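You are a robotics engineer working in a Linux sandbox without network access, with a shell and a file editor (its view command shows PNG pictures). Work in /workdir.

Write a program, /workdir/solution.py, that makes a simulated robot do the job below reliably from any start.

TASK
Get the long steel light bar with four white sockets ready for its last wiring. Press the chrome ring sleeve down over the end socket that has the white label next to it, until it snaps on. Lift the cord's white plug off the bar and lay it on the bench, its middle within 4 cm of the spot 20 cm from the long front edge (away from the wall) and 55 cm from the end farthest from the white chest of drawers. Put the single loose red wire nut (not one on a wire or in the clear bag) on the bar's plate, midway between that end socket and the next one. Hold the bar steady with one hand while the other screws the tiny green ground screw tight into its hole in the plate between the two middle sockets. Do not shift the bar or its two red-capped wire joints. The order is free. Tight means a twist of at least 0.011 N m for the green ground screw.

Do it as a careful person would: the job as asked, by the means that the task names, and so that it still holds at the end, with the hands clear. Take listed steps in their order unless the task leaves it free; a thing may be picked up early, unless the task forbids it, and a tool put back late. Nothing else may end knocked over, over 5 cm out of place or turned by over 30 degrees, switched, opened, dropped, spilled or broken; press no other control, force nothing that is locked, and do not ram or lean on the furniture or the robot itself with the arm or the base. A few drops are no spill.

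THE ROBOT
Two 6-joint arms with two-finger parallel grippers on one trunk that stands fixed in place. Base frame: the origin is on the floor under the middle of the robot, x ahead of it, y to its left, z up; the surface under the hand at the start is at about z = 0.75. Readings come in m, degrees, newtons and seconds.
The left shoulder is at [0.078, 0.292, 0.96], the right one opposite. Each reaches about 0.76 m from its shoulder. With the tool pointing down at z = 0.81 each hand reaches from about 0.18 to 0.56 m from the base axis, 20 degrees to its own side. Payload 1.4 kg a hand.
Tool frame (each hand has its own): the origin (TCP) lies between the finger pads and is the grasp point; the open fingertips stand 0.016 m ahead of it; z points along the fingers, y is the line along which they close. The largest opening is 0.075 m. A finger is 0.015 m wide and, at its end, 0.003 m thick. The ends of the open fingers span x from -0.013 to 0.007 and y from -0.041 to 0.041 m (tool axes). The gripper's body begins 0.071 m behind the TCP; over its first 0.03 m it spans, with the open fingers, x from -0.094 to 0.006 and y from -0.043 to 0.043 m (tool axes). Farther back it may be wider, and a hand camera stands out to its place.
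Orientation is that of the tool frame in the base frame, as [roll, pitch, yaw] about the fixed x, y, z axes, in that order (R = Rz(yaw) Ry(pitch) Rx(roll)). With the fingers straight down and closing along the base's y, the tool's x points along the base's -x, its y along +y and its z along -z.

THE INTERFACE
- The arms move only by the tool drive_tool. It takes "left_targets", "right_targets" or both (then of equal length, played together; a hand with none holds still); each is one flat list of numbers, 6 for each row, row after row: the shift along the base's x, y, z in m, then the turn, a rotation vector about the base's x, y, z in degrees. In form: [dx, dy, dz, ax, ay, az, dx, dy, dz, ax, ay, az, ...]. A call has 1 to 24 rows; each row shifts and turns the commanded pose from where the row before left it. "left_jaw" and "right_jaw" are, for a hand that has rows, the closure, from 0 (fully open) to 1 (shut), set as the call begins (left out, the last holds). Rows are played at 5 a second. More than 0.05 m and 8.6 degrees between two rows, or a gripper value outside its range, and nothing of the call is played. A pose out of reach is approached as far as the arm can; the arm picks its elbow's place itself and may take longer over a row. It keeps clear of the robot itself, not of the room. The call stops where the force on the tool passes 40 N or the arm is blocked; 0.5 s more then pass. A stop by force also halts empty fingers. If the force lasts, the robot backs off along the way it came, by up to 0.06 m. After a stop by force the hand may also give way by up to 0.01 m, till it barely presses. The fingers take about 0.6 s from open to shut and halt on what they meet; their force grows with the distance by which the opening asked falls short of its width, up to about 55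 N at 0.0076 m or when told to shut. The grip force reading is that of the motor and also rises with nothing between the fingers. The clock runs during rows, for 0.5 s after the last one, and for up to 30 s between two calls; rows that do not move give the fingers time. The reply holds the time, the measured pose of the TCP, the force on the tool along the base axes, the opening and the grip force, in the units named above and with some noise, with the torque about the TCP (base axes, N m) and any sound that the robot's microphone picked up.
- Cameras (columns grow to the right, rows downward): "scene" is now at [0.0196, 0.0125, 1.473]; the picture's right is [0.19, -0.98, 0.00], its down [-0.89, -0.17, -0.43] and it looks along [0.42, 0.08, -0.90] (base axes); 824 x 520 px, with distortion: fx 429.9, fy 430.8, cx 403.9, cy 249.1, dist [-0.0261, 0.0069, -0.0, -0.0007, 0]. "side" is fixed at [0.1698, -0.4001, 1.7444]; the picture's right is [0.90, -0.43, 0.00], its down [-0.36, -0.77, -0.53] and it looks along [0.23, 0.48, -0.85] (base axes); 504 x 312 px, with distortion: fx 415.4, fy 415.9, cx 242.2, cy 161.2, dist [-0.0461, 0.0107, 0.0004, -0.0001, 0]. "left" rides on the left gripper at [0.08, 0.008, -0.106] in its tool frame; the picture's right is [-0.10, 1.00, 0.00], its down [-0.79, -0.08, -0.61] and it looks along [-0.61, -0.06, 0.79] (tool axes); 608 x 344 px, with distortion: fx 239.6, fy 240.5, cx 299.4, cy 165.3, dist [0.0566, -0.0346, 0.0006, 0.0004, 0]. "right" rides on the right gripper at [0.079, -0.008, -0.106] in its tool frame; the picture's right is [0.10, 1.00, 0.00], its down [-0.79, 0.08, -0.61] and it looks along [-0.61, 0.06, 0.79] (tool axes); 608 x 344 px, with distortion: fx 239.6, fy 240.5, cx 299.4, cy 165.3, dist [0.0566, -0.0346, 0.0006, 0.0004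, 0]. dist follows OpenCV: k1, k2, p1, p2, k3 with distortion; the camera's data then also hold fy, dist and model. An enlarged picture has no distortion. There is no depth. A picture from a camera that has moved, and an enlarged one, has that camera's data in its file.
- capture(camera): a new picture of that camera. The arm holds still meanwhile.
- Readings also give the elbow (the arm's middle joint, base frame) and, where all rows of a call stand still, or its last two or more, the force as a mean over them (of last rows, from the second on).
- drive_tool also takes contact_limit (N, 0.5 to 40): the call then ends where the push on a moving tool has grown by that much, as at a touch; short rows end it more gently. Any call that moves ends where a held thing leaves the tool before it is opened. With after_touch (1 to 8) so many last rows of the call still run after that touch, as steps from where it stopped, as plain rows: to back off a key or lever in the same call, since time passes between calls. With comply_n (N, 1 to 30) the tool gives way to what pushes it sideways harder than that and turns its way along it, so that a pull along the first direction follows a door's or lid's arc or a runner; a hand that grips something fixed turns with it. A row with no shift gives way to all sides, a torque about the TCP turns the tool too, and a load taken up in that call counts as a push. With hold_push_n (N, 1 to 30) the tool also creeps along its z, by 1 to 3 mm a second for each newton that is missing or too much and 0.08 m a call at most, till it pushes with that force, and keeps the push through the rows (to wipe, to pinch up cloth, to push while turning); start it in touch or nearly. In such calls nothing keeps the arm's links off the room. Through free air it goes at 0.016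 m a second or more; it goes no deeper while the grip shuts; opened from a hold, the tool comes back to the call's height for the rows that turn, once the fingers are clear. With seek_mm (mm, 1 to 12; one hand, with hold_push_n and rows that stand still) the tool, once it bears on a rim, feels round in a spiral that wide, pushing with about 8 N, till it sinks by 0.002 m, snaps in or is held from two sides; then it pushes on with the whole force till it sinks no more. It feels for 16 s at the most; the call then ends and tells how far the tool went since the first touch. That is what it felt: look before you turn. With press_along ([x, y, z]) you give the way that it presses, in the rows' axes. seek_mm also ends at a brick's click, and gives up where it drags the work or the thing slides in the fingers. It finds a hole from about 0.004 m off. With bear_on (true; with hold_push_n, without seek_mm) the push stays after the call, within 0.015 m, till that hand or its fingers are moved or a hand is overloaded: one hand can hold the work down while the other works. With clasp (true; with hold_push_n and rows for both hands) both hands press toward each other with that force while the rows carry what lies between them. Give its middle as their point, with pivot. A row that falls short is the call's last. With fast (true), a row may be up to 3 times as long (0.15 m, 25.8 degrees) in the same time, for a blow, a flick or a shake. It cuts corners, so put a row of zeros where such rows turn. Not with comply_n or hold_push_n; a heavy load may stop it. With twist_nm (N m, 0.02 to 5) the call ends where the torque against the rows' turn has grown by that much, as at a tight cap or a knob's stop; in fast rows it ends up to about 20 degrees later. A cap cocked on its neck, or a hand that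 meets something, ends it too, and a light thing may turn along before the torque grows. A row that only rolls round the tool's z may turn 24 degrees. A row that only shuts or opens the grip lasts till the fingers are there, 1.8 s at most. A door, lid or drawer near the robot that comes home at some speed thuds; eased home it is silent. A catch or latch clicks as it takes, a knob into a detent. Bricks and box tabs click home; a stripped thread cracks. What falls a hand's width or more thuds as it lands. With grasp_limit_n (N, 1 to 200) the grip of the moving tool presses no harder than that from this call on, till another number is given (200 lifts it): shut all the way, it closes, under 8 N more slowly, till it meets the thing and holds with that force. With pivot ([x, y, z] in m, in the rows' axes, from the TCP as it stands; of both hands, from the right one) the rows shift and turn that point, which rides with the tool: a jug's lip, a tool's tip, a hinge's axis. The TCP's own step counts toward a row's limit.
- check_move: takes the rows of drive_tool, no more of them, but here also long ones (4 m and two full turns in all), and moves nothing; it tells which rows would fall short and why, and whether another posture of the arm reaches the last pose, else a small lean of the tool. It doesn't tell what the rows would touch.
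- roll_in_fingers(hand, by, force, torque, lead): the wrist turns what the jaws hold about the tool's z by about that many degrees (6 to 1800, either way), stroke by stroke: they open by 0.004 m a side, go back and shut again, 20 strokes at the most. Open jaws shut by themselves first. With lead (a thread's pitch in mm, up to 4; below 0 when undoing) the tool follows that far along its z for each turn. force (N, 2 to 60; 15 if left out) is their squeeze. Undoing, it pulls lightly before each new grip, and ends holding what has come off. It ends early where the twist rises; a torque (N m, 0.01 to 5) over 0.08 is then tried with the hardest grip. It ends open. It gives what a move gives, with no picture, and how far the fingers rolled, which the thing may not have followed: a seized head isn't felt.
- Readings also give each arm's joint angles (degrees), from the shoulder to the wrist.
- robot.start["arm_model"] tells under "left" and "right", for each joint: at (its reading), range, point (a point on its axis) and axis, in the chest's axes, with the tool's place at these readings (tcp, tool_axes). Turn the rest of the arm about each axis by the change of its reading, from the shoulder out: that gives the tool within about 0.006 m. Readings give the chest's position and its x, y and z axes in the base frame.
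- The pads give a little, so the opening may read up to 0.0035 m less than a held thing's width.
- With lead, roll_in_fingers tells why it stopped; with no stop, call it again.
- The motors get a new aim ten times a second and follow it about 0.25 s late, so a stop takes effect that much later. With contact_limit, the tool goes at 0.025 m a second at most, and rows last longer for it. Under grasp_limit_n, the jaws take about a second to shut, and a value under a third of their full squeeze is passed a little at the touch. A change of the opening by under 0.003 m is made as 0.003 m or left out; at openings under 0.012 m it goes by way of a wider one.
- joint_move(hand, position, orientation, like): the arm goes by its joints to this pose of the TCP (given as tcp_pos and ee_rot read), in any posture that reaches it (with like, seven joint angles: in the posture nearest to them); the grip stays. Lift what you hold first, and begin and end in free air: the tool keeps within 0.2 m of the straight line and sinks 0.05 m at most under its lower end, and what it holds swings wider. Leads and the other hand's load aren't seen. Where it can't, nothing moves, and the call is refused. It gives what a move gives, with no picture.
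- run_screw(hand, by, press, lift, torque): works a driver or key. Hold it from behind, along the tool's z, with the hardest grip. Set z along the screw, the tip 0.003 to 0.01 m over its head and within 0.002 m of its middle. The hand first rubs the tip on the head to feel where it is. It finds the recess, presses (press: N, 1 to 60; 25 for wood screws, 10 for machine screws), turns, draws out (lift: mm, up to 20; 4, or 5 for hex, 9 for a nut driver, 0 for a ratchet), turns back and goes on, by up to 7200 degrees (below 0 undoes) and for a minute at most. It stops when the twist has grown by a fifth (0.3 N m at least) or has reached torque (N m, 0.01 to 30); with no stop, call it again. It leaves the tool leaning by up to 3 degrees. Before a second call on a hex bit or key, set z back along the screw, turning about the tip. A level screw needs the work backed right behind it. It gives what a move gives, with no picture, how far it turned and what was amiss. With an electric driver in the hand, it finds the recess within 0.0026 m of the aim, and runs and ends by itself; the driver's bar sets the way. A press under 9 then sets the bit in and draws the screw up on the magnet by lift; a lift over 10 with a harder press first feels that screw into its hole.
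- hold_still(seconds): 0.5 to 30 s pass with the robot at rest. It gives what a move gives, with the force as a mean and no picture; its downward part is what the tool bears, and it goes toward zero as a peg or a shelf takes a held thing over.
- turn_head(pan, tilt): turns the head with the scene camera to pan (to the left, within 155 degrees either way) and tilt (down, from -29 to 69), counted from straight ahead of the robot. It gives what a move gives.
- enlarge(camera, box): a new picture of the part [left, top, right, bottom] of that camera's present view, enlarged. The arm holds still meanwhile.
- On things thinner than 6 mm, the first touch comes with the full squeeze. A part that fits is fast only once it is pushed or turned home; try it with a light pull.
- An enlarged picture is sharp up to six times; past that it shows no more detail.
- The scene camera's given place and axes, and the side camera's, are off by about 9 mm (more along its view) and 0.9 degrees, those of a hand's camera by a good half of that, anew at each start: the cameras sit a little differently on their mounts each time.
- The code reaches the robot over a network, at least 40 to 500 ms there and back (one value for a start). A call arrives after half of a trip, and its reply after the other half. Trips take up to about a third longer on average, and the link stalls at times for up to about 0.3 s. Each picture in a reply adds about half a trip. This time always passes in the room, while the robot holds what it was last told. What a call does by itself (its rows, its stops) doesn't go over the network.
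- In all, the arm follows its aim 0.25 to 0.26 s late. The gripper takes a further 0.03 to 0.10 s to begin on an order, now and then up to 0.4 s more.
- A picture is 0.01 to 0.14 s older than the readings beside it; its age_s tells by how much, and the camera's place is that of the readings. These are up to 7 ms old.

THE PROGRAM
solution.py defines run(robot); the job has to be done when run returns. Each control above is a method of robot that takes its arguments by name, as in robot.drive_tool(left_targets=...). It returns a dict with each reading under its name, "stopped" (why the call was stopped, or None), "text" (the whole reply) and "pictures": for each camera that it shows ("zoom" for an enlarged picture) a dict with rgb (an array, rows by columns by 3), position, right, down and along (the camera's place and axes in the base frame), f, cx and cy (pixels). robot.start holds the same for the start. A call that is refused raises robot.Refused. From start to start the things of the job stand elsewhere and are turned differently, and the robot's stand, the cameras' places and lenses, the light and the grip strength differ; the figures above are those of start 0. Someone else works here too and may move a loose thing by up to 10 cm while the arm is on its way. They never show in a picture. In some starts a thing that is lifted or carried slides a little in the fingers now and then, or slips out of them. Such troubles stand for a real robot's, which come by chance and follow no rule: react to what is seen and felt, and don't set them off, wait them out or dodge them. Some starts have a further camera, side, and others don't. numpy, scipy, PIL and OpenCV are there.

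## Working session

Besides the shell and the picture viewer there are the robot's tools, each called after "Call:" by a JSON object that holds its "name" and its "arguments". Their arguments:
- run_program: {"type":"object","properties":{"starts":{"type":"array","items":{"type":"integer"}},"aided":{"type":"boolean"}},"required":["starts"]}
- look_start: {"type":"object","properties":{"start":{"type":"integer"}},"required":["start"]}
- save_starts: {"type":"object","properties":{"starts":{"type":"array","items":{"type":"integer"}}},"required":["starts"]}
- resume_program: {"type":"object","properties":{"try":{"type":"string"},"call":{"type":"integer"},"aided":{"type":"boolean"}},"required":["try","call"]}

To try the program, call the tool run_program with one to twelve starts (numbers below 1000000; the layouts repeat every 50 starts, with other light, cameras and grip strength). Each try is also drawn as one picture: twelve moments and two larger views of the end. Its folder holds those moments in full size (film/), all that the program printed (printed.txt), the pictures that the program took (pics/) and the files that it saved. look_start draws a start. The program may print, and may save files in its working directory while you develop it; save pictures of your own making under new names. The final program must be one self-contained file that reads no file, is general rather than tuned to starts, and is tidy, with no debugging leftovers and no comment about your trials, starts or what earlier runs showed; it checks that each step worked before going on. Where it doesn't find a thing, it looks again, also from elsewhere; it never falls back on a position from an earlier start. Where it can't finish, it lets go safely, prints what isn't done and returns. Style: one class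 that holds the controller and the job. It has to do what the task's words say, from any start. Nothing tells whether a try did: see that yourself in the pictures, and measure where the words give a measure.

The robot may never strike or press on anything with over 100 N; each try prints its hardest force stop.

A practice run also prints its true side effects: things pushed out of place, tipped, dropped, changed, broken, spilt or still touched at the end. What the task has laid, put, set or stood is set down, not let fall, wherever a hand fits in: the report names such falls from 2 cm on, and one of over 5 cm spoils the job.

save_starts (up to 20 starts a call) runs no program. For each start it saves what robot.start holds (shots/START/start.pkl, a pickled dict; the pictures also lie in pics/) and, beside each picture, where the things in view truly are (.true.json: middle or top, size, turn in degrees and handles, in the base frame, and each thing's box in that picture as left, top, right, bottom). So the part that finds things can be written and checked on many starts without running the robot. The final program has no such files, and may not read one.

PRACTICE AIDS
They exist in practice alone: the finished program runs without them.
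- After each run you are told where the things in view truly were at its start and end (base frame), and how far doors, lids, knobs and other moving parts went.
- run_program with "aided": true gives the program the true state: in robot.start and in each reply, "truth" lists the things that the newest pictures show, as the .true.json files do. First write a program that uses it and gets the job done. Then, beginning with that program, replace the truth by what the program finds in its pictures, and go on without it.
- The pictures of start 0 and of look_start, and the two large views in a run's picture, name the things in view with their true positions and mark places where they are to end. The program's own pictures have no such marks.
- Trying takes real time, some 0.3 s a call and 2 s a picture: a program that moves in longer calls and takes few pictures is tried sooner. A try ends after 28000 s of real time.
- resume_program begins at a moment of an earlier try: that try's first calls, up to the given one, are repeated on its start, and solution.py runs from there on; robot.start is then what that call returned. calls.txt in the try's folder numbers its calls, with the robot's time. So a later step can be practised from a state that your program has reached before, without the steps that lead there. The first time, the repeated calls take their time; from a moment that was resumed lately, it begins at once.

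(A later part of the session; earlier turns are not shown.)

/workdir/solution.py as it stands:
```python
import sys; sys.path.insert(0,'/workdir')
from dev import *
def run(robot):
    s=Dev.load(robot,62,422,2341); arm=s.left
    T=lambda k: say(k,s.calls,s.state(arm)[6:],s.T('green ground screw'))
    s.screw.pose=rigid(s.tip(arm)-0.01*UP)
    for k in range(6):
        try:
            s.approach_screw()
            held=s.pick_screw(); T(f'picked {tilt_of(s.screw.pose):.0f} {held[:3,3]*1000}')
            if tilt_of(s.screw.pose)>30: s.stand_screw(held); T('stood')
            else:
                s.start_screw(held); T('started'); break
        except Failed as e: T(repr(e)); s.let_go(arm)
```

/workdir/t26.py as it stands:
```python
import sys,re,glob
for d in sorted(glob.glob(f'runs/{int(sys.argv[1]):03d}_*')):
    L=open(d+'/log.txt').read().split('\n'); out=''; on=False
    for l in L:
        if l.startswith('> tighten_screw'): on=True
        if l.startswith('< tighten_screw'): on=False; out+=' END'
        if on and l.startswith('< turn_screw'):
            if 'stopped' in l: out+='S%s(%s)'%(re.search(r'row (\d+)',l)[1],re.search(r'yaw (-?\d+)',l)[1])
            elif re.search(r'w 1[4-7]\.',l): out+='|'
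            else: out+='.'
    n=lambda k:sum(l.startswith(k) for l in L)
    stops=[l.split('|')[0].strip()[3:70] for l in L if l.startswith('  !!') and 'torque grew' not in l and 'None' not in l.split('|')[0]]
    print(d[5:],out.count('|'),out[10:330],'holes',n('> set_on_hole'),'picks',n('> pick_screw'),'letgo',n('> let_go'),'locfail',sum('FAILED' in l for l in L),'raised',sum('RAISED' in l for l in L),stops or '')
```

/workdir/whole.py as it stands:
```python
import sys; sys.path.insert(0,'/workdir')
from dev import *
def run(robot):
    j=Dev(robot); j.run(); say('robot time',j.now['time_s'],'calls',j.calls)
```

Call:
{"name": "resume_program", "arguments": {"try": "062_start2341", "call": 422, "aided": true}}

```text
start 2341: the program ran to its end; ended at 1740 s after 461 calls; force stops 0; side effects: light bar is still touched; ground screw is still touched; picture: runs/064_start2341/film.png
truly, at the start (base frame, m): fourth lampholder middle [0.529, -0.147, 0.767], turned to 0.0 degrees (shut -2.0, open 2.0); extension cord plug middle [0.506, -0.038, 0.76], turned -121.0 degrees; bench top top [0.46, -0.11, 0.75], turned -90.0 degrees; spare wire nut middle [0.354, -0.136, 0.762], turned 30.0 degrees; light bar last gap top [0.514, -0.076, 0.752], turned -84.0 degrees; vanity light bar middle [0.507, 0.069, 0.76], turned -84.0 degrees; wire nut middle [0.428, 0.068, 0.757], turned -127.0 degrees; wire nut middle [0.418, 0.044, 0.757], turned -152.0 degrees; second lampholder middle [0.499, 0.142, 0.767], turned to 0.0 degrees (shut -2.0, open 2.0); first lampholder middle [0.485, 0.286, 0.767], turned to 0.0 degrees (shut -2.0, open 2.0); white lead middle [0.494, 0.016, 0.78]; black lead middle [0.501, 0.012, 0.784]; live cord tail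 middle [0.447, 0.001, 0.753]; neutral cord tail middle [0.431, -0.015, 0.753]; third lampholder middle [0.514, -0.003, 0.767], turned to 0.0 degrees (shut -2.0, open 2.0); split cord end middle [0.438, -0.062, 0.752], turned -90.0 degrees
truly, at the end (base frame, m): fourth lampholder middle [0.528, -0.147, 0.767], turned to -0.0 degrees (shut -2.0, open 2.0); extension cord plug middle [0.308, 0.196, 0.758], turned 150.0 degrees; bench top top [0.46, -0.11, 0.75], turned -90.0 degrees; spare wire nut middle [0.354, -0.136, 0.762], turned 30.0 degrees; light bar last gap top [0.513, -0.076, 0.752], turned -84.0 degrees; vanity light bar middle [0.506, 0.069, 0.76], turned -84.0 degrees; green ground screw middle [0.491, 0.092, 0.755], turned 94.0 degrees; second lampholder middle [0.499, 0.142, 0.767], turned to -0.0 degrees (shut -2.0, open 2.0); black wire splice middle [0.435, 0.061, 0.757], turned -126.0 degrees; wire nut middle [0.427, 0.068, 0.758], turned -126.0 degrees; split cord end middle [0.438, -0.063, 0.752], turned -90.0 degrees; white lead middle [0.493, 0.015, 0.78]; black lead middle [0.5, 0.012, 0.782]; wire nut middle [0.417, 0.044, 0.757], turned -152.0 degrees; white wire splice middle [0.422, 0.035, 0.757], turned -152.0 degrees; third lampholder middle [0.513, -0.003, 0.767], turned to 0.0 degrees (shut -2.0, open 2.0)
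truly, parts that move: fourth lampholder turns from -2 (shut) to 2 (open) degrees: 0 at the start, 0 to 0 on the way, -0 at the end; second lampholder turns from -2 (shut) to 2 (open) degrees: 0 at the start, 0 to 0 on the way, -0 at the end; first lampholder turns from -2 (shut) to 2 (open) degrees: 0 at the start, 0 to 0 on the way, 0 at the end; third lampholder turns from -2 (shut) to 2 (open) degrees: 0 at the start, 0 to 0 on the way, 0 at the end
picked 179 [ 4.6 -0.  17.8] 505 [-345.1 -146.6    5.4] yaw 83 lean 38 w 6.5 Fz 0.6 ([-344, -142, 3], -60.0, 180)
stood 520 [-351.9 -142.7    8.7] yaw 175 lean 39 w 20.5 Fz 0.4 ([-350, -137, 4], -2.0, 90)
picked 91 [ 3.5  0.4 13.5] 601 [-353.  -144.2    4.2] yaw 174 lean 25 w 7.3 Fz -0.3 ([-350, -139, 4], -1.0, 90)
stood 611 [-352.1 -144.     8.4] yaw 174 lean 38 w 20.5 Fz 0.9 ([-351, -140, 3], -6.0, 57)
picked 58 [ 4.3 -0.2 11.5] 671 [-351.2 -142.8    4.8] yaw 121 lean 26 w 7.3 Fz -0.1 ([-351, -140, 4], -3.0, 57)
stood 686 [-350.3 -145.7    7.9] yaw 175 lean 31 w 20.5 Fz 0.4 ([-349, -141, 3], 75.0, 57)
picked 57 [ 3.1 -0.3 11.7] 725 [-350.5 -145.8    5.6] yaw 112 lean 25 w 7.3 Fz 9.7 ([-351, -141, 4], 78.0, 57)
stood 743 [-348.5 -144.7    8.5] yaw 176 lean 34 w 20.3 Fz 1.0 ([-350, -136, 3], 124.0, 0)
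picked 0 [ 2.4 -0.  13.4] 800 [-350.9 -141.1    8.6] yaw 90 lean 25 w 6.5 Fz 0.0 ([-350, -136, 3], 124.0, 0)
started 883 [-21.8 -10.6   8.7] yaw 58 lean 25 w 6.5 Fz -0.5 ([-24, -13, 5], 94.0, 1)
```

```bash
cd /workdir; cp job.py job_v9.py; cp whole.py solution.py
python3 t26.py 59 2>&1 | cut -c1-200 | head -14
```

```text
059_start1428 12 |.|.|.|.|.|.|S6(97)S3(89) END holes 1 picks 1 letgo 1 locfail 0 raised 0 
059_start1530 12 |.|.|.|.|.|.|S8(89)S3(84) END holes 1 picks 1 letgo 1 locfail 0 raised 0 
059_start1632 12 |.|.|.|.|.|.|S6(98)S3(93) END holes 1 picks 1 letgo 1 locfail 2 raised 0 
059_start1733 12 |.|.|.|.|.|.|S6(96)S3(92) END holes 1 picks 1 letgo 1 locfail 0 raised 0 
059_start1835 12 |.|.|.|.|.|.|S6(97)S3(90) END holes 1 picks 1 letgo 1 locfail 1 raised 0 
059_start1936 12 |.|.|.|.|.|.|S6(95)S3(88) END holes 1 picks 1 letgo 1 locfail 2 raised 0 
059_start2037 12 |.|.|.|.|.|.|S3(113)S3(106) END holes 1 picks 1 letgo 1 locfail 3 raised 0 
059_start2138 12 |.|.|.|.|.|.|S3(113)S3(108) END holes 1 picks 1 letgo 1 locfail 0 raised 0 
059_start2239 11 |.|.|.|.|.|S8(87)S3(81) END holes 1 picks 1 letgo 1 locfail 0 raised 0 
059_start2341 0  holes 1 picks 11 letgo 14 locfail 0 raised 28 ['call 217 stopped in row 5 (left hand): the held thing left the tool']
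059_start2442 12 |.|.|.|.|.|.|S3(109)S3(102) END holes 1 picks 1 letgo 1 locfail 0 raised 0 
059_start2543 12 |.|.|.|.|.|.|S3(113)S3(105) END holes 1 picks 1 letgo 1 locfail 1 raised 0 
```

Call:
{"name": "run_program", "arguments": {"starts": [2606,2708,2823,2934,3045,3146,3244,3347,3448,3549,3600,3701], "aided": true}}

```text
start 2606: the program ran to its end; ended at 1079 s after 536 calls; force stops 0; side effects: none; picture: runs/065_start2606/film.png
truly, at the start (base frame, m): fourth lampholder middle [0.579, -0.097, 0.767], turned to 0.0 degrees (shut -2.0, open 2.0); extension cord plug middle [0.556, 0.012, 0.76], turned -121.0 degrees; bench top top [0.51, -0.06, 0.75], turned -90.0 degrees; spare wire nut middle [0.375, -0.027, 0.762], turned 57.0 degrees; light bar last gap top [0.564, -0.026, 0.752], turned -84.0 degrees; vanity light bar middle [0.557, 0.119, 0.76], turned -84.0 degrees; first lampholder middle [0.535, 0.336, 0.767], turned to 0.0 degrees (shut -2.0, open 2.0); second lampholder middle [0.549, 0.192, 0.767], turned to 0.0 degrees (shut -2.0, open 2.0); wire nut middle [0.478, 0.118, 0.757], turned -127.0 degrees; wire nut middle [0.468, 0.094, 0.757], turned -152.0 degrees; globe bulb middle [0.559, 0.441, 0.791], turned 88.0 degrees; white lead middle [0.544, 0.066, 0.78]; black lead middle [0.551, 0.062, 0.784]; live cord tail middle [0.497, 0.051, 0.753]; neutral cord tail middle [0.481, 0.035, 0.753]; blister pack lid middle [0.559, 0.471, 0.812], turned -2.0 degrees
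truly, at the end (base frame, m): fourth lampholder middle [0.578, -0.098, 0.767], turned to -0.0 degrees (shut -2.0, open 2.0); extension cord plug middle [0.357, 0.24, 0.758], turned 164.0 degrees; bench top top [0.51, -0.06, 0.75], turned -90.0 degrees; spare wire nut middle [0.575, -0.025, 0.764], turned 47.0 degrees; light bar last gap top [0.563, -0.026, 0.752], turned -84.0 degrees; vanity light bar middle [0.557, 0.119, 0.76], turned -84.0 degrees; globe bulb middle [0.523, 0.501, 0.791], turned -92.0 degrees; globe bulb middle [0.559, 0.441, 0.791], turned 88.0 degrees; blister pack lid middle [0.559, 0.471, 0.812], turned -2.0 degrees; plug-in lampholder middle [0.54, -0.595, 0.803], turned -90.0 degrees; bulb blister pack middle [0.559, 0.471, 0.771], turned -2.0 degrees; first lampholder middle [0.536, 0.335, 0.767], turned to 0.0 degrees (shut -2.0, open 2.0); reset button middle [0.53, -0.634, 0.792], slid to -0.0 (shut 0.0, open 0.003); test button middle [0.55, -0.634, 0.792], slid to -0.0 (shut 0.0, open 0.003); power block switch middle [0.54, -0.692, 0.794], turned to -12.0 degrees (shut -12.0, open 12.0); battery cap middle [0.624, -0.477, 0.759], turned 99.0 degrees
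truly, parts that move: fourth lampholder turns from -2 (shut) to 2 (open) degrees: 0 at the start, 0 to 0 on the way, -0 at the end; first lampholder turns from -2 (shut) to 2 (open) degrees: 0 at the start, 0 to 0 on the way, 0 at the end; second lampholder turns from -2 (shut) to 2 (open) degrees: 0 at the start, 0 to 0 on the way, 0 at the end; reset button slides from 0 (shut) to 3 (open) mm: -0 at the start, -0 to -0 on the way, -0 at the end; power block switch turns from -12 (shut) to 12 (open) degrees: -12 at the start, -12 to -12 on the way, -12 at the end; third lampholder turns from -2 (shut) to 2 (open) degrees: 0 at the start, 0 to 0 on the way, 0 at the end; test button slides from 0 (shut) to 3 (open) mm: -0 at the start, -0 to -0 on the way, -0 at the end
< lay_plug @5-40 False 139s
< lay_plug @40-74 False 133s
< lay_plug @74-83 True 30s
< screw_in @102-421 True 1264s
< drive_screw @83-426 True 1327s
< press_sleeve @426-492 True 162s
< place_nut @492-528 False 87s
< place_nut @528-536 True 15s
robot time 1079.2 calls 536

start 2708: the program ran to its end; ended at 949 s after 498 calls; force stops 0; side effects: none; picture: runs/065_start2708/film.png
truly, at the start (base frame, m): fourth lampholder middle [0.579, -0.097, 0.767], turned to 0.0 degrees (shut -2.0, open 2.0); extension cord plug middle [0.556, 0.012, 0.76], turned -121.0 degrees; bench top top [0.51, -0.06, 0.75], turned -90.0 degrees; spare wire nut middle [0.398, -0.035, 0.762], turned 133.0 degrees; light bar last gap top [0.564, -0.026, 0.752], turned -84.0 degrees; vanity light bar middle [0.557, 0.119, 0.76], turned -84.0 degrees; wire nut middle [0.468, 0.094, 0.757], turned -152.0 degrees; wire nut middle [0.478, 0.118, 0.757], turned -127.0 degrees; neutral cord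 tail middle [0.481, 0.035, 0.753]; live cord tail middle [0.497, 0.051, 0.753]; white lead middle [0.544, 0.066, 0.78]; second lampholder middle [0.549, 0.192, 0.767], turned to 0.0 degrees (shut -2.0, open 2.0); black lead middle [0.551, 0.062, 0.784]; split cord end middle [0.488, -0.012, 0.752], turned -90.0 degrees; extension cord middle [0.492, -0.012, 0.754]; third lampholder middle [0.564, 0.047, 0.767], turned to 0.0 degrees (shut -2.0, open 2.0)
truly, at the end (base frame, m): fourth lampholder middle [0.579, -0.097, 0.767], turned to -0.0 degrees (shut -2.0, open 2.0); extension cord plug middle [0.349, 0.241, 0.758], turned 160.0 degrees; bench top top [0.51, -0.06, 0.75], turned -90.0 degrees; spare wire nut middle [0.57, -0.026, 0.764], turned 124.0 degrees; light bar last gap top [0.564, -0.026, 0.752], turned -84.0 degrees; vanity light bar middle [0.557, 0.119, 0.76], turned -84.0 degrees; globe bulb middle [0.523, 0.501, 0.791], turned -92.0 degrees; blister pack lid middle [0.559, 0.471, 0.812], turned -2.0 degrees; globe bulb middle [0.559, 0.441, 0.791], turned 88.0 degrees; bulb blister pack middle [0.559, 0.471, 0.771], turned -2.0 degrees; plug-in lampholder middle [0.54, -0.595, 0.803], turned -90.0 degrees; first lampholder middle [0.536, 0.336, 0.767], turned to 0.0 degrees (shut -2.0, open 2.0); reset button middle [0.53, -0.634, 0.792], slid to -0.0 (shut 0.0, open 0.003); test button middle [0.55, -0.634, 0.792], slid to -0.0 (shut 0.0, open 0.003); battery cap middle [0.624, -0.477, 0.759], turned 99.0 degrees; power block switch middle [0.54, -0.692, 0.794], turned to -12.0 degrees (shut -12.0, open 12.0)
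truly, parts that move: fourth lampholder turns from -2 (shut) to 2 (open) degrees: 0 at the start, 0 to 0 on the way, -0 at the end; second lampholder turns from -2 (shut) to 2 (open) degrees: 0 at the start, 0 to 0 on the way, 0 at the end; third lampholder turns from -2 (shut) to 2 (open) degrees: 0 at the start, 0 to 0 on the way, -0 at the end; first lampholder turns from -2 (shut) to 2 (open) degrees: 0 at the start, 0 to 0 on the way, 0 at the end; reset button slides from 0 (shut) to 3 (open) mm: -0 at the start, -0 to -0 on the way, -0 at the end; power block switch turns from -12 (shut) to 12 (open) degrees: -12 at the start, -12 to -12 on the way, -12 at the end; test button slides from 0 (shut) to 3 (open) mm: -0 at the start, -0 to -0 on the way, -0 at the end
< lay_plug @5-38 False 139s
< lay_plug @38-74 False 127s
< lay_plug @74-83 True 30s
< screw_in @101-384 True 1091s
< drive_screw @83-389 True 1147s
< press_sleeve @389-452 True 157s
< place_nut @452-491 False 77s
< place_nut @491-498 True 16s
robot time 949.1 calls 498

start 2823: the program ran to its end; ended at 1271 s after 580 calls; force stops 0; side effects: none; picture: runs/065_start2823/film.png
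truly, at the start (base frame, m): fourth lampholder middle [0.579, -0.097, 0.767], turned to 0.0 degrees (shut -2.0, open 2.0); extension cord plug middle [0.556, 0.012, 0.76], turned -121.0 degrees; bench top top [0.51, -0.06, 0.75], turned -90.0 degrees; spare wire nut middle [0.418, -0.044, 0.762], turned 67.0 degrees; light bar last gap top [0.564, -0.026, 0.752], turned -84.0 degrees; vanity light bar middle [0.557, 0.12, 0.76], turned -84.0 degrees; wire nut middle [0.478, 0.118, 0.757], turned -127.0 degrees; wire nut middle [0.468, 0.095, 0.757], turned -152.0 degrees; split cord end middle [0.488, -0.012, 0.752], turned -90.0 degrees; extension cord middle [0.492, -0.012, 0.754]; second lampholder middle [0.549, 0.192, 0.767], turned to 0.0 degrees (shut -2.0, open 2.0); neutral cord tail middle [0.481, 0.035, 0.753]; live cord tail middle [0.497, 0.051, 0.753]; white lead middle [0.544, 0.066, 0.78]; first lampholder middle [0.534, 0.336, 0.767], turned to 0.0 degrees (shut -2.0, open 2.0); black lead middle [0.551, 0.062, 0.784]
truly, at the end (base frame, m): fourth lampholder middle [0.579, -0.097, 0.767], turned to -0.0 degrees (shut -2.0, open 2.0); extension cord plug middle [0.346, 0.248, 0.758], turned 157.0 degrees; bench top top [0.51, -0.06, 0.75], turned -90.0 degrees; spare wire nut middle [0.573, -0.026, 0.764], turned 57.0 degrees; light bar last gap top [0.564, -0.026, 0.752], turned -85.0 degrees; vanity light bar middle [0.558, 0.119, 0.76], turned -85.0 degrees; globe bulb middle [0.523, 0.501, 0.791], turned -92.0 degrees; globe bulb middle [0.559, 0.441, 0.791], turned 88.0 degrees; blister pack lid middle [0.559, 0.471, 0.812], turned -2.0 degrees; plug-in lampholder middle [0.54, -0.595, 0.803], turned -90.0 degrees; bulb blister pack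 middle [0.559, 0.471, 0.771], turned -2.0 degrees; first lampholder middle [0.538, 0.336, 0.767], turned to 0.0 degrees (shut -2.0, open 2.0); reset button middle [0.53, -0.634, 0.792], slid to -0.0 (shut 0.0, open 0.003); battery cap middle [0.625, -0.477, 0.759], turned 99.0 degrees; outlet tester middle [0.628, -0.391, 0.763], turned -107.0 degrees; voltage pen middle [0.635, -0.55, 0.759], turned 99.0 degrees
truly, parts that move: fourth lampholder turns from -2 (shut) to 2 (open) degrees: 0 at the start, 0 to 0 on the way, -0 at the end; second lampholder turns from -2 (shut) to 2 (open) degrees: 0 at the start, 0 to 0 on the way, 0 at the end; first lampholder turns from -2 (shut) to 2 (open) degrees: 0 at the start, 0 to 0 on the way, 0 at the end; reset button slides from 0 (shut) to 3 (open) mm: -0 at the start, -0 to -0 on the way, -0 at the end; third lampholder turns from -2 (shut) to 2 (open) degrees: 0 at the start, 0 to 0 on the way, 0 at the end
< lay_plug @5-39 False 147s
< lay_plug @39-69 False 121s
< lay_plug @69-76 True 23s
< screw_in @95-467 True 1518s
< drive_screw @76-472 True 1579s
< press_sleeve @472-534 True 140s
< place_nut @534-572 False 73s
< place_nut @572-580 True 13s
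robot time 1269.9 calls 580

start 2934: the program ran to its end; ended at 989 s after 520 calls; force stops 0; side effects: none; picture: runs/065_start2934/film.png
truly, at the start (base frame, m): fourth lampholder middle [0.579, -0.097, 0.767], turned to 0.0 degrees (shut -2.0, open 2.0); extension cord plug middle [0.556, 0.012, 0.76], turned -121.0 degrees; bench top top [0.51, -0.06, 0.75], turned -90.0 degrees; spare wire nut middle [0.401, -0.033, 0.762], turned -179.0 degrees; light bar last gap top [0.564, -0.026, 0.752], turned -84.0 degrees; vanity light bar middle [0.557, 0.12, 0.76], turned -84.0 degrees; wire nut middle [0.468, 0.095, 0.757], turned -152.0 degrees; wire nut middle [0.478, 0.118, 0.757], turned -127.0 degrees; neutral cord tail middle [0.481, 0.035, 0.753]; live cord tail middle [0.497, 0.051, 0.753]; white lead middle [0.544, 0.066, 0.78]; black lead middle [0.551, 0.062, 0.784]; split cord end middle [0.488, -0.012, 0.752], turned -90.0 degrees; extension cord middle [0.492, -0.012, 0.754]; second lampholder middle [0.549, 0.192, 0.767], turned to 0.0 degrees (shut -2.0, open 2.0); third lampholder middle [0.564, 0.047, 0.767], turned to 0.0 degrees (shut -2.0, open 2.0)
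truly, at the end (base frame, m): fourth lampholder middle [0.58, -0.098, 0.767], turned to 0.0 degrees (shut -2.0, open 2.0); extension cord plug middle [0.36, 0.24, 0.758], turned 155.0 degrees; bench top top [0.51, -0.06, 0.75], turned -90.0 degrees; spare wire nut middle [0.572, -0.026, 0.764], turned -173.0 degrees; light bar last gap top [0.564, -0.026, 0.752], turned -84.0 degrees; vanity light bar middle [0.558, 0.119, 0.76], turned -84.0 degrees; globe bulb middle [0.523, 0.501, 0.791], turned -92.0 degrees; blister pack lid middle [0.559, 0.471, 0.812], turned -2.0 degrees; globe bulb middle [0.559, 0.441, 0.791], turned 88.0 degrees; plug-in lampholder middle [0.54, -0.595, 0.803], turned -90.0 degrees; bulb blister pack middle [0.559, 0.471, 0.771], turned -2.0 degrees; first lampholder middle [0.536, 0.335, 0.767], turned to -0.0 degrees (shut -2.0, open 2.0); battery cap middle [0.625, -0.477, 0.759], turned 99.0 degrees; outlet tester middle [0.628, -0.391, 0.763], turned -107.0 degrees; voltage pen middle [0.635, -0.55, 0.759], turned 99.0 degrees; second lampholder middle [0.55, 0.191, 0.767], turned to -0.0 degrees (shut -2.0, open 2.0)
truly, parts that move: fourth lampholder turns from -2 (shut) to 2 (open) degrees: 0 at the start, 0 to 0 on the way, 0 at the end; second lampholder turns from -2 (shut) to 2 (open) degrees: 0 at the start, 0 to 0 on the way, -0 at the end; third lampholder turns from -2 (shut) to 2 (open) degrees: 0 at the start, 0 to 0 on the way, -0 at the end; first lampholder turns from -2 (shut) to 2 (open) degrees: 0 at the start, 0 to 0 on the way, -0 at the end; reset button slides from 0 (shut) to 3 (open) mm: -0 at the start, -0 to -0 on the way, -0 at the end; power block switch turns from -12 (shut) to 12 (open) degrees: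 -12 at the start, -12 to -12 on the way, -12 at the end
< lay_plug @5-37 False 133s
< lay_plug @37-71 False 126s
< lay_plug @71-80 True 24s
< screw_in @100-411 True 1184s
< drive_screw @80-416 True 1239s
< press_sleeve @416-480 True 163s
< place_nut @480-514 False 67s
< place_nut @514-520 True 11s
robot time 988.9 calls 520

start 3045: the program ran to its end; ended at 1158 s after 554 calls; force stops 0; side effects: none; picture: runs/065_start3045/film.png
truly, at the start (base frame, m): fourth lampholder middle [0.579, -0.097, 0.767], turned to 0.0 degrees (shut -2.0, open 2.0); extension cord plug middle [0.556, 0.012, 0.76], turned -121.0 degrees; bench top top [0.51, -0.06, 0.75], turned -90.0 degrees; spare wire nut middle [0.36, -0.078, 0.762], turned -51.0 degrees; light bar last gap top [0.564, -0.026, 0.752], turned -84.0 degrees; vanity light bar middle [0.557, 0.119, 0.76], turned -84.0 degrees; wire nut middle [0.468, 0.094, 0.757], turned -152.0 degrees; wire nut middle [0.478, 0.118, 0.757], turned -127.0 degrees; extension cord middle [0.492, -0.012, 0.754]; neutral cord tail middle [0.481, 0.035, 0.753]; live cord tail middle [0.497, 0.051, 0.753]; white lead middle [0.544, 0.066, 0.78]; black lead middle [0.551, 0.062, 0.784]; second lampholder middle [0.549, 0.192, 0.767], turned to 0.0 degrees (shut -2.0, open 2.0); third lampholder middle [0.564, 0.047, 0.767], turned to 0.0 degrees (shut -2.0, open 2.0); chrome socket sleeve middle [0.62, -0.2, 0.761], turned -90.0 degrees
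truly, at the end (base frame, m): fourth lampholder middle [0.58, -0.097, 0.767], turned to -0.0 degrees (shut -2.0, open 2.0); extension cord plug middle [0.348, 0.251, 0.758], turned 159.0 degrees; bench top top [0.51, -0.06, 0.75], turned -90.0 degrees; spare wire nut middle [0.575, -0.024, 0.764], turned -58.0 degrees; light bar last gap top [0.565, -0.026, 0.752], turned -84.0 degrees; vanity light bar middle [0.558, 0.119, 0.76], turned -84.0 degrees; globe bulb middle [0.523, 0.501, 0.791], turned -92.0 degrees; blister pack lid middle [0.559, 0.471, 0.812], turned -2.0 degrees; globe bulb middle [0.559, 0.441, 0.791], turned 88.0 degrees; bulb blister pack middle [0.559, 0.471, 0.771], turned -2.0 degrees; plug-in lampholder middle [0.54, -0.595, 0.803], turned -90.0 degrees; first lampholder middle [0.536, 0.335, 0.767], turned to -0.0 degrees (shut -2.0, open 2.0); battery cap middle [0.624, -0.477, 0.759], turned 99.0 degrees; outlet tester middle [0.628, -0.391, 0.763], turned -107.0 degrees; voltage pen middle [0.635, -0.55, 0.759], turned 99.0 degrees; second lampholder middle [0.551, 0.191, 0.767], turned to -0.0 degrees (shut -2.0, open 2.0)
truly, parts that move: fourth lampholder turns from -2 (shut) to 2 (open) degrees: 0 at the start, 0 to 0 on the way, -0 at the end; second lampholder turns from -2 (shut) to 2 (open) degrees: 0 at the start, 0 to 0 on the way, -0 at the end; third lampholder turns from -2 (shut) to 2 (open) degrees: 0 at the start, 0 to 0 on the way, -0 at the end; first lampholder turns from -2 (shut) to 2 (open) degrees: 0 at the start, 0 to 0 on the way, -0 at the end; reset button slides from 0 (shut) to 3 (open) mm: -0 at the start, -0 to -0 on the way, -0 at the end
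< lay_plug @5-39 False 138s
< lay_plug @39-83 False 176s
< lay_plug @83-91 True 24s
< screw_in @117-426 True 1286s
< drive_screw @91-431 True 1355s
< press_sleeve @431-499 True 158s
< place_nut @499-546 False 105s
< place_nut @546-554 True 11s
robot time 1157.1 calls 554

start 3146: the program ran to its end; ended at 1153 s after 568 calls; force stops 0; side effects: none; picture: runs/065_start3146/film.png
truly, at the start (base frame, m): fourth lampholder middle [0.579, -0.147, 0.767], turned to 0.0 degrees (shut -2.0, open 2.0); extension cord plug middle [0.556, -0.038, 0.76], turned -121.0 degrees; bench top top [0.51, -0.11, 0.75], turned -90.0 degrees; spare wire nut middle [0.377, -0.14, 0.762], turned 85.0 degrees; light bar last gap top [0.564, -0.076, 0.752], turned -84.0 degrees; vanity light bar middle [0.557, 0.069, 0.76], turned -84.0 degrees; wire nut middle [0.468, 0.044, 0.757], turned -152.0 degrees; wire nut middle [0.478, 0.068, 0.757], turned -127.0 degrees; neutral cord tail middle [0.481, -0.015, 0.753]; live cord tail middle [0.497, 0.001, 0.753]; white lead middle [0.544, 0.016, 0.78]; split cord end middle [0.488, -0.062, 0.752], turned -90.0 degrees; black lead middle [0.551, 0.012, 0.784]; extension cord middle [0.492, -0.062, 0.754]; plug-in lampholder middle [0.54, -0.645, 0.803], turned -90.0 degrees; second lampholder middle [0.549, 0.142, 0.767], turned to 0.0 degrees (shut -2.0, open 2.0)
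truly, at the end (base frame, m): fourth lampholder middle [0.578, -0.148, 0.767], turned to -0.0 degrees (shut -2.0, open 2.0); extension cord plug middle [0.352, 0.195, 0.758], turned 148.0 degrees; bench top top [0.51, -0.11, 0.75], turned -90.0 degrees; spare wire nut middle [0.573, -0.076, 0.764], turned 84.0 degrees; light bar last gap top [0.563, -0.076, 0.752], turned -84.0 degrees; vanity light bar middle [0.557, 0.069, 0.76], turned -84.0 degrees; globe bulb middle [0.523, 0.451, 0.791], turned -92.0 degrees; blister pack lid middle [0.559, 0.421, 0.812], turned -2.0 degrees; globe bulb middle [0.559, 0.391, 0.791], turned 88.0 degrees; bulb blister pack middle [0.559, 0.421, 0.771], turned -2.0 degrees; first lampholder middle [0.536, 0.285, 0.767], turned to 0.0 degrees (shut -2.0, open 2.0); plug-in lampholder middle [0.54, -0.645, 0.803], turned -90.0 degrees; test button middle [0.55, -0.684, 0.792], slid to -0.0 (shut 0.0, open 0.003); outlet tester middle [0.628, -0.441, 0.763], turned -107.0 degrees; battery cap middle [0.624, -0.527, 0.759], turned 99.0 degrees; voltage pen middle [0.635, -0.6, 0.759], turned 99.0 degrees
truly, parts that move: fourth lampholder turns from -2 (shut) to 2 (open) degrees: 0 at the start, 0 to 0 on the way, -0 at the end; second lampholder turns from -2 (shut) to 2 (open) degrees: 0 at the start, 0 to 0 on the way, 0 at the end; first lampholder turns from -2 (shut) to 2 (open) degrees: 0 at the start, 0 to 0 on the way, 0 at the end; reset button slides from 0 (shut) to 3 (open) mm: -0 at the start, -0 to -0 on the way, -0 at the end; test button slides from 0 (shut) to 3 (open) mm: -0 at the start, -0 to -0 on the way, -0 at the end; third lampholder turns from -2 (shut) to 2 (open) degrees: 0 at the start, 0 to 0 on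 the way, 0 at the end
< lay_plug @5-40 False 130s
< lay_plug @40-84 False 176s
< lay_plug @84-92 True 22s
< screw_in @107-443 True 1324s
< drive_screw @92-448 True 1376s
< press_sleeve @448-516 True 148s
< place_nut @516-559 False 101s
< place_nut @559-568 True 17s
robot time 1152.7 calls 568

start 3244: the program ran to its end; ended at 1031 s after 513 calls; force stops 0; side effects: none; picture: runs/065_start3244/film.png
truly, at the start (base frame, m): fourth lampholder middle [0.529, -0.197, 0.767], turned to 0.0 degrees (shut -2.0, open 2.0); extension cord plug middle [0.506, -0.088, 0.76], turned -121.0 degrees; bench top top [0.46, -0.16, 0.75], turned -90.0 degrees; spare wire nut middle [0.35, -0.142, 0.762], turned 99.0 degrees; light bar last gap top [0.514, -0.126, 0.752], turned -84.0 degrees; vanity light bar middle [0.507, 0.019, 0.76], turned -84.0 degrees; wire nut middle [0.418, -0.006, 0.757], turned -152.0 degrees; wire nut middle [0.428, 0.018, 0.757], turned -127.0 degrees; white wire splice middle [0.423, -0.015, 0.757], turned -152.0 degrees; split cord end middle [0.438, -0.112, 0.752], turned -90.0 degrees; extension cord middle [0.442, -0.112, 0.754]; neutral cord tail middle [0.431, -0.065, 0.753]; live cord tail middle [0.447, -0.049, 0.753]; second lampholder middle [0.499, 0.092, 0.767], turned to 0.0 degrees (shut -2.0, open 2.0); white lead middle [0.494, -0.034, 0.78]; black lead middle [0.501, -0.038, 0.784]
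truly, at the end (base frame, m): fourth lampholder middle [0.528, -0.198, 0.767], turned to -0.0 degrees (shut -2.0, open 2.0); extension cord plug middle [0.308, 0.15, 0.758], turned 142.0 degrees; bench top top [0.46, -0.16, 0.75], turned -90.0 degrees; spare wire nut middle [0.517, -0.126, 0.764], turned 89.0 degrees; light bar last gap top [0.513, -0.127, 0.752], turned -85.0 degrees; vanity light bar middle [0.508, 0.019, 0.76], turned -85.0 degrees; globe bulb middle [0.473, 0.401, 0.791], turned -92.0 degrees; blister pack lid middle [0.509, 0.371, 0.812], turned -2.0 degrees; globe bulb middle [0.509, 0.341, 0.791], turned 88.0 degrees; bulb blister pack middle [0.509, 0.371, 0.771], turned -2.0 degrees; first lampholder middle [0.487, 0.235, 0.767], turned to -0.0 degrees (shut -2.0, open 2.0); outlet tester middle [0.578, -0.491, 0.763], turned -107.0 degrees; desk lamp swivel middle [0.676, 0.452, 1.062], turned to 1.6 degrees (shut -60.0, open 60.0); battery cap middle [0.574, -0.577, 0.759], turned 99.0 degrees; desk lamp arm middle [0.658, 0.324, 1.119], turned to -0.0 degrees (shut 0.0, open 40.0); chrome socket sleeve middle [0.528, -0.198, 0.783], turned -78.0 degrees
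truly, parts that move: fourth lampholder turns from -2 (shut) to 2 (open) degrees: 0 at the start, 0 to 0 on the way, -0 at the end; second lampholder turns from -2 (shut) to 2 (open) degrees: 0 at the start, 0 to 0 on the way, -0 at the end; first lampholder turns from -2 (shut) to 2 (open) degrees: 0 at the start, 0 to 0 on the way, -0 at the end; desk lamp arm turns from 0 (shut) to 40 (open) degrees: -0 at the start, -0 to -0 on the way, -0 at the end; desk lamp swivel turns from -60 (shut) to 60 (open) degrees: 0 at the start, 0 to 1.6 on the way, 1.6 at the end; third lampholder turns from -2 (shut) to 2 (open) degrees: 0 at the start, 0 to 0 on the way, -0 at the end
< lay_plug @5-38 False 138s
< lay_plug @38-70 False 126s
< lay_plug @70-77 True 18s
< screw_in @93-409 True 1341s
< drive_screw @77-415 True 1389s
< press_sleeve @415-477 True 129s
< place_nut @477-506 False 64s
< place_nut @506-513 True 11s
robot time 1031.2 calls 513

start 3347: the program ran to its end; ended at 1049 s after 526 calls; force stops 0; side effects: none; picture: runs/065_start3347/film.png
truly, at the start (base frame, m): fourth lampholder middle [0.529, -0.147, 0.767], turned to 0.0 degrees (shut -2.0, open 2.0); extension cord plug middle [0.506, -0.038, 0.76], turned -121.0 degrees; bench top top [0.46, -0.11, 0.75], turned -90.0 degrees; spare wire nut middle [0.341, -0.168, 0.762], turned -133.0 degrees; light bar last gap top [0.514, -0.076, 0.752], turned -84.0 degrees; vanity light bar middle [0.507, 0.069, 0.76], turned -84.0 degrees; split cord end middle [0.438, -0.062, 0.752], turned -90.0 degrees; extension cord middle [0.442, -0.062, 0.754]; neutral cord tail middle [0.431, -0.015, 0.753]; wire nut middle [0.418, 0.044, 0.757], turned -152.0 degrees; wire nut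 middle [0.428, 0.068, 0.757], turned -127.0 degrees; white wire splice middle [0.423, 0.035, 0.757], turned -152.0 degrees; black wire splice middle [0.437, 0.062, 0.757], turned -127.0 degrees; chrome socket sleeve middle [0.57, -0.25, 0.761], turned -90.0 degrees; live cord tail middle [0.447, 0.001, 0.753]; black lead middle [0.501, 0.012, 0.784]
truly, at the end (base frame, m): fourth lampholder middle [0.529, -0.148, 0.767], turned to -0.0 degrees (shut -2.0, open 2.0); extension cord plug middle [0.306, 0.202, 0.758], turned 146.0 degrees; bench top top [0.46, -0.11, 0.75], turned -90.0 degrees; spare wire nut middle [0.522, -0.075, 0.764], turned -131.0 degrees; light bar last gap top [0.514, -0.076, 0.752], turned -84.0 degrees; vanity light bar middle [0.508, 0.069, 0.76], turned -84.0 degrees; globe bulb middle [0.473, 0.451, 0.791], turned -92.0 degrees; blister pack lid middle [0.509, 0.421, 0.812], turned -2.0 degrees; globe bulb middle [0.509, 0.391, 0.791], turned 88.0 degrees; bulb blister pack middle [0.509, 0.421, 0.771], turned -2.0 degrees; first lampholder middle [0.486, 0.285, 0.767], turned to -0.0 degrees (shut -2.0, open 2.0); plug-in lampholder middle [0.49, -0.645, 0.803], turned -90.0 degrees; outlet tester middle [0.578, -0.441, 0.763], turned -107.0 degrees; battery cap middle [0.574, -0.527, 0.759], turned 99.0 degrees; reset button middle [0.48, -0.684, 0.792], slid to -0.0 (shut 0.0, open 0.003); voltage pen middle [0.585, -0.6, 0.759], turned 99.0 degrees
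truly, parts that move: fourth lampholder turns from -2 (shut) to 2 (open) degrees: 0 at the start, 0 to 0 on the way, -0 at the end; first lampholder turns from -2 (shut) to 2 (open) degrees: 0 at the start, 0 to 0 on the way, -0 at the end; second lampholder turns from -2 (shut) to 2 (open) degrees: 0 at the start, 0 to 0 on the way, -0 at the end; third lampholder turns from -2 (shut) to 2 (open) degrees: 0 at the start, 0 to 0 on the way, -0 at the end; desk lamp arm turns from 0 (shut) to 40 (open) degrees: -0 at the start, -0 to -0 on the way, -0 at the end; reset button slides from 0 (shut) to 3 (open) mm: -0 at the start, -0 to -0 on the way, -0 at the end
< lay_plug @5-39 False 128s
< lay_plug @39-70 False 138s
< lay_plug @70-77 True 21s
< screw_in @92-405 True 1410s
< drive_screw @77-411 True 1465s
< press_sleeve @411-479 True 157s
< place_nut @479-517 False 96s
< place_nut @517-526 True 13s
robot time 1048.8 calls 526

start 3448: the program ran to its end; ended at 1126 s after 559 calls; force stops 0; side effects: none; picture: runs/065_start3448/film.png
truly, at the start (base frame, m): fourth lampholder middle [0.529, -0.097, 0.767], turned to 0.0 degrees (shut -2.0, open 2.0); extension cord plug middle [0.506, 0.012, 0.76], turned -121.0 degrees; bench top top [0.46, -0.06, 0.75], turned -90.0 degrees; spare wire nut middle [0.295, -0.039, 0.762], turned -65.0 degrees; light bar last gap top [0.514, -0.026, 0.752], turned -84.0 degrees; vanity light bar middle [0.507, 0.12, 0.76], turned -84.0 degrees; wire nut middle [0.428, 0.118, 0.757], turned -127.0 degrees; wire nut middle [0.418, 0.095, 0.757], turned -152.0 degrees; white wire splice middle [0.423, 0.085, 0.757], turned -152.0 degrees; second lampholder middle [0.499, 0.192, 0.767], turned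 to 0.0 degrees (shut -2.0, open 2.0); white lead middle [0.494, 0.066, 0.78]; black lead middle [0.501, 0.062, 0.784]; live cord tail middle [0.447, 0.051, 0.753]; neutral cord tail middle [0.431, 0.035, 0.753]; third lampholder middle [0.514, 0.047, 0.767], turned to 0.0 degrees (shut -2.0, open 2.0); first lampholder middle [0.484, 0.336, 0.767], turned to 0.0 degrees (shut -2.0, open 2.0)
truly, at the end (base frame, m): fourth lampholder middle [0.529, -0.097, 0.767], turned to 0.0 degrees (shut -2.0, open 2.0); extension cord plug middle [0.302, 0.242, 0.758], turned 155.0 degrees; bench top top [0.46, -0.06, 0.75], turned -90.0 degrees; spare wire nut middle [0.522, -0.026, 0.764], turned -82.0 degrees; light bar last gap top [0.514, -0.026, 0.752], turned -84.0 degrees; vanity light bar middle [0.508, 0.119, 0.76], turned -84.0 degrees; globe bulb middle [0.473, 0.501, 0.791], turned -92.0 degrees; blister pack lid middle [0.509, 0.471, 0.812], turned -2.0 degrees; globe bulb middle [0.509, 0.441, 0.791], turned 88.0 degrees; bulb blister pack middle [0.509, 0.471, 0.771], turned -2.0 degrees; plug-in lampholder middle [0.49, -0.595, 0.803], turned -90.0 degrees; first lampholder middle [0.486, 0.335, 0.767], turned to -0.0 degrees (shut -2.0, open 2.0); battery cap middle [0.575, -0.477, 0.759], turned 99.0 degrees; outlet tester middle [0.578, -0.391, 0.763], turned -107.0 degrees; voltage pen middle [0.585, -0.55, 0.759], turned 99.0 degrees; second lampholder middle [0.5, 0.191, 0.767], turned to -0.0 degrees (shut -2.0, open 2.0)
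truly, parts that move: fourth lampholder turns from -2 (shut) to 2 (open) degrees: 0 at the start, 0 to 0 on the way, 0 at the end; second lampholder turns from -2 (shut) to 2 (open) degrees: 0 at the start, 0 to 0 on the way, -0 at the end; third lampholder turns from -2 (shut) to 2 (open) degrees: 0 at the start, 0 to 0 on the way, -0 at the end; first lampholder turns from -2 (shut) to 2 (open) degrees: 0 at the start, 0 to 0 on the way, -0 at the end; power block switch turns from -12 (shut) to 12 (open) degrees: -12 at the start, -12 to -12 on the way, -12 at the end; desk lamp arm turns from 0 (shut) to 40 (open) degrees: -0 at the start, -0 to -0 on the way, -0 at the end
< lay_plug @4-38 False 129s
< lay_plug @38-77 False 173s
< lay_plug @77-85 True 27s
< screw_in @103-439 True 1449s
< drive_screw @85-444 True 1507s
< press_sleeve @444-504 True 152s
< place_nut @504-548 False 113s
< place_nut @548-559 True 17s
robot time 1125.5 calls 559

start 3549: the program ran to its end; ended at 1243 s after 557 calls; force stops 0; side effects: none; picture: runs/065_start3549/film.png
truly, at the start (base frame, m): fourth lampholder middle [0.529, -0.197, 0.767], turned to 0.0 degrees (shut -2.0, open 2.0); extension cord plug middle [0.506, -0.088, 0.76], turned -121.0 degrees; bench top top [0.46, -0.16, 0.75], turned -90.0 degrees; spare wire nut middle [0.309, -0.172, 0.762], turned -15.0 degrees; light bar last gap top [0.514, -0.126, 0.752], turned -84.0 degrees; vanity light bar middle [0.507, 0.019, 0.76], turned -84.0 degrees; wire nut middle [0.428, 0.018, 0.757], turned -127.0 degrees; wire nut middle [0.418, -0.006, 0.757], turned -152.0 degrees; white wire splice middle [0.423, -0.015, 0.757], turned -152.0 degrees; second lampholder middle [0.499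, 0.092, 0.767], turned to 0.0 degrees (shut -2.0, open 2.0); split cord end middle [0.438, -0.112, 0.752], turned -90.0 degrees; white lead middle [0.494, -0.034, 0.78]; extension cord middle [0.442, -0.112, 0.754]; live cord tail middle [0.447, -0.049, 0.753]; black lead middle [0.501, -0.038, 0.784]; first lampholder middle [0.484, 0.236, 0.767], turned to 0.0 degrees (shut -2.0, open 2.0)
truly, at the end (base frame, m): fourth lampholder middle [0.529, -0.197, 0.767], turned to 0.0 degrees (shut -2.0, open 2.0); extension cord plug middle [0.308, 0.146, 0.758], turned 143.0 degrees; bench top top [0.46, -0.16, 0.75], turned -90.0 degrees; spare wire nut middle [0.52, -0.125, 0.764], turned -23.0 degrees; light bar last gap top [0.514, -0.126, 0.752], turned -84.0 degrees; vanity light bar middle [0.508, 0.019, 0.76], turned -84.0 degrees; globe bulb middle [0.473, 0.401, 0.791], turned -92.0 degrees; blister pack lid middle [0.509, 0.371, 0.812], turned -2.0 degrees; globe bulb middle [0.509, 0.341, 0.791], turned 88.0 degrees; bulb blister pack middle [0.509, 0.371, 0.771], turned -2.0 degrees; first lampholder middle [0.486, 0.236, 0.767], turned to -0.0 degrees (shut -2.0, open 2.0); outlet tester middle [0.578, -0.491, 0.763], turned -107.0 degrees; plug-in lampholder middle [0.49, -0.695, 0.803], turned -90.0 degrees; battery cap middle [0.574, -0.577, 0.759], turned 99.0 degrees; chrome socket sleeve middle [0.529, -0.197, 0.783], turned -77.0 degrees; desk lamp swivel middle [0.676, 0.452, 1.062], turned to 0.8 degrees (shut -60.0, open 60.0)
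truly, parts that move: fourth lampholder turns from -2 (shut) to 2 (open) degrees: 0 at the start, 0 to 0 on the way, 0 at the end; second lampholder turns from -2 (shut) to 2 (open) degrees: 0 at the start, 0 to 0 on the way, -0 at the end; first lampholder turns from -2 (shut) to 2 (open) degrees: 0 at the start, 0 to 0 on the way, -0 at the end; desk lamp swivel turns from -60 (shut) to 60 (open) degrees: 0 at the start, 0 to 0.8 on the way, 0.8 at the end; reset button slides from 0 (shut) to 3 (open) mm: -0 at the start, -0 to -0 on the way, -0 at the end; third lampholder turns from -2 (shut) to 2 (open) degrees: 0 at the start, 0 to 0 on the way, -0 at the end; desk lamp arm turns from 0 (shut) to 40 (open) degrees: -0 at the start, -0 to -0 on the way, -0 at the end
< lay_plug @5-43 False 158s
< lay_plug @43-76 False 149s
< lay_plug @76-84 True 28s
< screw_in @105-447 True 1530s
< drive_screw @84-453 True 1598s
< press_sleeve @453-514 True 144s
< place_nut @514-548 False 74s
< place_nut @548-557 True 11s
robot time 1242.2 calls 557

start 3600: the program ran to its end; ended at 1038 s after 540 calls; force stops 0; side effects: none; picture: runs/065_start3600/film.png
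truly, at the start (base frame, m): fourth lampholder middle [0.529, -0.147, 0.767], turned to 0.0 degrees (shut -2.0, open 2.0); extension cord plug middle [0.506, -0.038, 0.76], turned -121.0 degrees; bench top top [0.46, -0.11, 0.75], turned -90.0 degrees; spare wire nut middle [0.312, -0.083, 0.762], turned -38.0 degrees; light bar last gap top [0.514, -0.076, 0.752], turned -84.0 degrees; vanity light bar middle [0.507, 0.069, 0.76], turned -84.0 degrees; plug-in lampholder middle [0.49, -0.645, 0.803], turned -90.0 degrees; reset button middle [0.48, -0.684, 0.792], slid to -0.0 (shut 0.0, open 0.003); test button middle [0.5, -0.684, 0.792], slid to -0.0 (shut 0.0, open 0.003); wire nut middle [0.418, 0.044, 0.757], turned -152.0 degrees; power block switch middle [0.49, -0.742, 0.794], turned to -12.0 degrees (shut -12.0, open 12.0); wire nut middle [0.428, 0.068, 0.757], turned -127.0 degrees; battery cap middle [0.574, -0.527, 0.759], turned 99.0 degrees; white wire splice middle [0.423, 0.035, 0.757], turned -152.0 degrees; black wire splice middle [0.437, 0.062, 0.757], turned -127.0 degrees; voltage pen middle [0.585, -0.6, 0.759], turned 99.0 degrees
truly, at the end (base frame, m): fourth lampholder middle [0.529, -0.147, 0.767], turned to -0.0 degrees (shut -2.0, open 2.0); extension cord plug middle [0.307, 0.194, 0.758], turned 150.0 degrees; bench top top [0.46, -0.11, 0.75], turned -90.0 degrees; spare wire nut middle [0.519, -0.071, 0.764], turned -40.0 degrees; light bar last gap top [0.514, -0.075, 0.752], turned -84.0 degrees; vanity light bar middle [0.507, 0.07, 0.76], turned -84.0 degrees; globe bulb middle [0.473, 0.451, 0.791], turned -92.0 degrees; blister pack lid middle [0.509, 0.421, 0.812], turned -2.0 degrees; globe bulb middle [0.509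, 0.391, 0.791], turned 88.0 degrees; bulb blister pack middle [0.509, 0.421, 0.771], turned -2.0 degrees; first lampholder middle [0.485, 0.286, 0.767], turned to -0.0 degrees (shut -2.0, open 2.0); plug-in lampholder middle [0.49, -0.645, 0.803], turned -90.0 degrees; outlet tester middle [0.578, -0.441, 0.763], turned -107.0 degrees; battery cap middle [0.574, -0.527, 0.759], turned 99.0 degrees; test button middle [0.5, -0.684, 0.792], slid to -0.0 (shut 0.0, open 0.003); desk lamp arm middle [0.655, 0.374, 1.119], turned to -0.0 degrees (shut 0.0, open 40.0)
truly, parts that move: fourth lampholder turns from -2 (shut) to 2 (open) degrees: 0 at the start, 0 to 0 on the way, -0 at the end; reset button slides from 0 (shut) to 3 (open) mm: -0 at the start, -0 to -0 on the way, -0 at the end; test button slides from 0 (shut) to 3 (open) mm: -0 at the start, -0 to -0 on the way, -0 at the end; power block switch turns from -12 (shut) to 12 (open) degrees: -12 at the start, -12 to -12 on the way, -12 at the end; first lampholder turns from -2 (shut) to 2 (open) degrees: 0 at the start, 0 to 0 on the way, -0 at the end; second lampholder turns from -2 (shut) to 2 (open) degrees: 0 at the start, 0 to 0 on the way, -0 at the end; third lampholder turns from -2 (shut) to 2 (open) degrees: 0 at the start, 0 to 0 on the way, -0 at the end; desk lamp arm turns from 0 (shut) to 40 (open) degrees: -0 at the start, -0 to -0 on the way, -0 at the end
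< lay_plug @5-38 False 129s
< lay_plug @38-72 False 138s
< lay_plug @72-80 True 26s
< screw_in @98-419 True 1300s
< drive_screw @80-425 True 1363s
< press_sleeve @425-487 True 166s
< place_nut @487-531 False 109s
< place_nut @531-540 True 17s
robot time 1037.8 calls 540

start 3701: the program ran to its end; ended at 1187 s after 627 calls; force stops 0; side effects: none; picture: runs/065_start3701/film.png
truly, at the start (base frame, m): fourth lampholder middle [0.529, -0.147, 0.767], turned to 0.0 degrees (shut -2.0, open 2.0); extension cord plug middle [0.506, -0.038, 0.76], turned -121.0 degrees; bench top top [0.46, -0.11, 0.75], turned -90.0 degrees; spare wire nut middle [0.376, -0.118, 0.762], turned 141.0 degrees; light bar last gap top [0.514, -0.076, 0.752], turned -84.0 degrees; vanity light bar middle [0.507, 0.069, 0.76], turned -84.0 degrees; wire nut middle [0.428, 0.068, 0.757], turned -127.0 degrees; wire nut middle [0.418, 0.044, 0.757], turned -152.0 degrees; neutral cord tail middle [0.431, -0.015, 0.753]; live cord tail middle [0.447, 0.001, 0.753]; second lampholder middle [0.499, 0.142, 0.767], turned to 0.0 degrees (shut -2.0, open 2.0); white lead middle [0.494, 0.016, 0.78]; black lead middle [0.501, 0.012, 0.784]; split cord end middle [0.438, -0.062, 0.752], turned -90.0 degrees; extension cord middle [0.442, -0.062, 0.754]; third lampholder middle [0.514, -0.003, 0.767], turned to 0.0 degrees (shut -2.0, open 2.0)
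truly, at the end (base frame, m): fourth lampholder middle [0.527, -0.147, 0.767], turned to -0.0 degrees (shut -2.0, open 2.0); extension cord plug middle [0.303, 0.197, 0.758], turned 148.0 degrees; bench top top [0.46, -0.11, 0.75], turned -90.0 degrees; spare wire nut middle [0.518, -0.077, 0.764], turned 138.0 degrees; light bar last gap top [0.512, -0.076, 0.752], turned -84.0 degrees; vanity light bar middle [0.506, 0.069, 0.76], turned -84.0 degrees; globe bulb middle [0.473, 0.451, 0.791], turned -92.0 degrees; blister pack lid middle [0.509, 0.421, 0.812], turned -2.0 degrees; globe bulb middle [0.509, 0.391, 0.791], turned 88.0 degrees; bulb blister pack middle [0.509, 0.421, 0.771], turned -2.0 degrees; first lampholder middle [0.485, 0.286, 0.767], turned to 0.0 degrees (shut -2.0, open 2.0); plug-in lampholder middle [0.49, -0.645, 0.803], turned -90.0 degrees; outlet tester middle [0.578, -0.441, 0.763], turned -107.0 degrees; battery cap middle [0.574, -0.527, 0.759], turned 99.0 degrees; desk lamp arm middle [0.656, 0.374, 1.119], turned to -0.0 degrees (shut 0.0, open 40.0); desk lamp swivel middle [0.676, 0.502, 1.062], turned to 0.3 degrees (shut -60.0, open 60.0)
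truly, parts that move: fourth lampholder turns from -2 (shut) to 2 (open) degrees: 0 at the start, 0 to 0 on the way, -0 at the end; second lampholder turns from -2 (shut) to 2 (open) degrees: 0 at the start, 0 to 0 on the way, 0 at the end; third lampholder turns from -2 (shut) to 2 (open) degrees: 0 at the start, 0 to 0 on the way, 0 at the end; first lampholder turns from -2 (shut) to 2 (open) degrees: 0 at the start, 0 to 0 on the way, 0 at the end; desk lamp arm turns from 0 (shut) to 40 (open) degrees: -0 at the start, -0 to -0 on the way, -0 at the end; desk lamp swivel turns from -60 (shut) to 60 (open) degrees: 0.3 at the start, 0.3 to 0.3 on the way, 0.3 at the end
< lay_plug @5-37 False 135s
< lay_plug @37-71 False 135s
< lay_plug @71-78 True 21s
< screw_in @93-516 True 1540s
< drive_screw @78-522 True 1586s
< press_sleeve @522-583 True 119s
< place_nut @583-616 False 66s
< place_nut @616-627 True 12s
robot time 1187.0 calls 627
```

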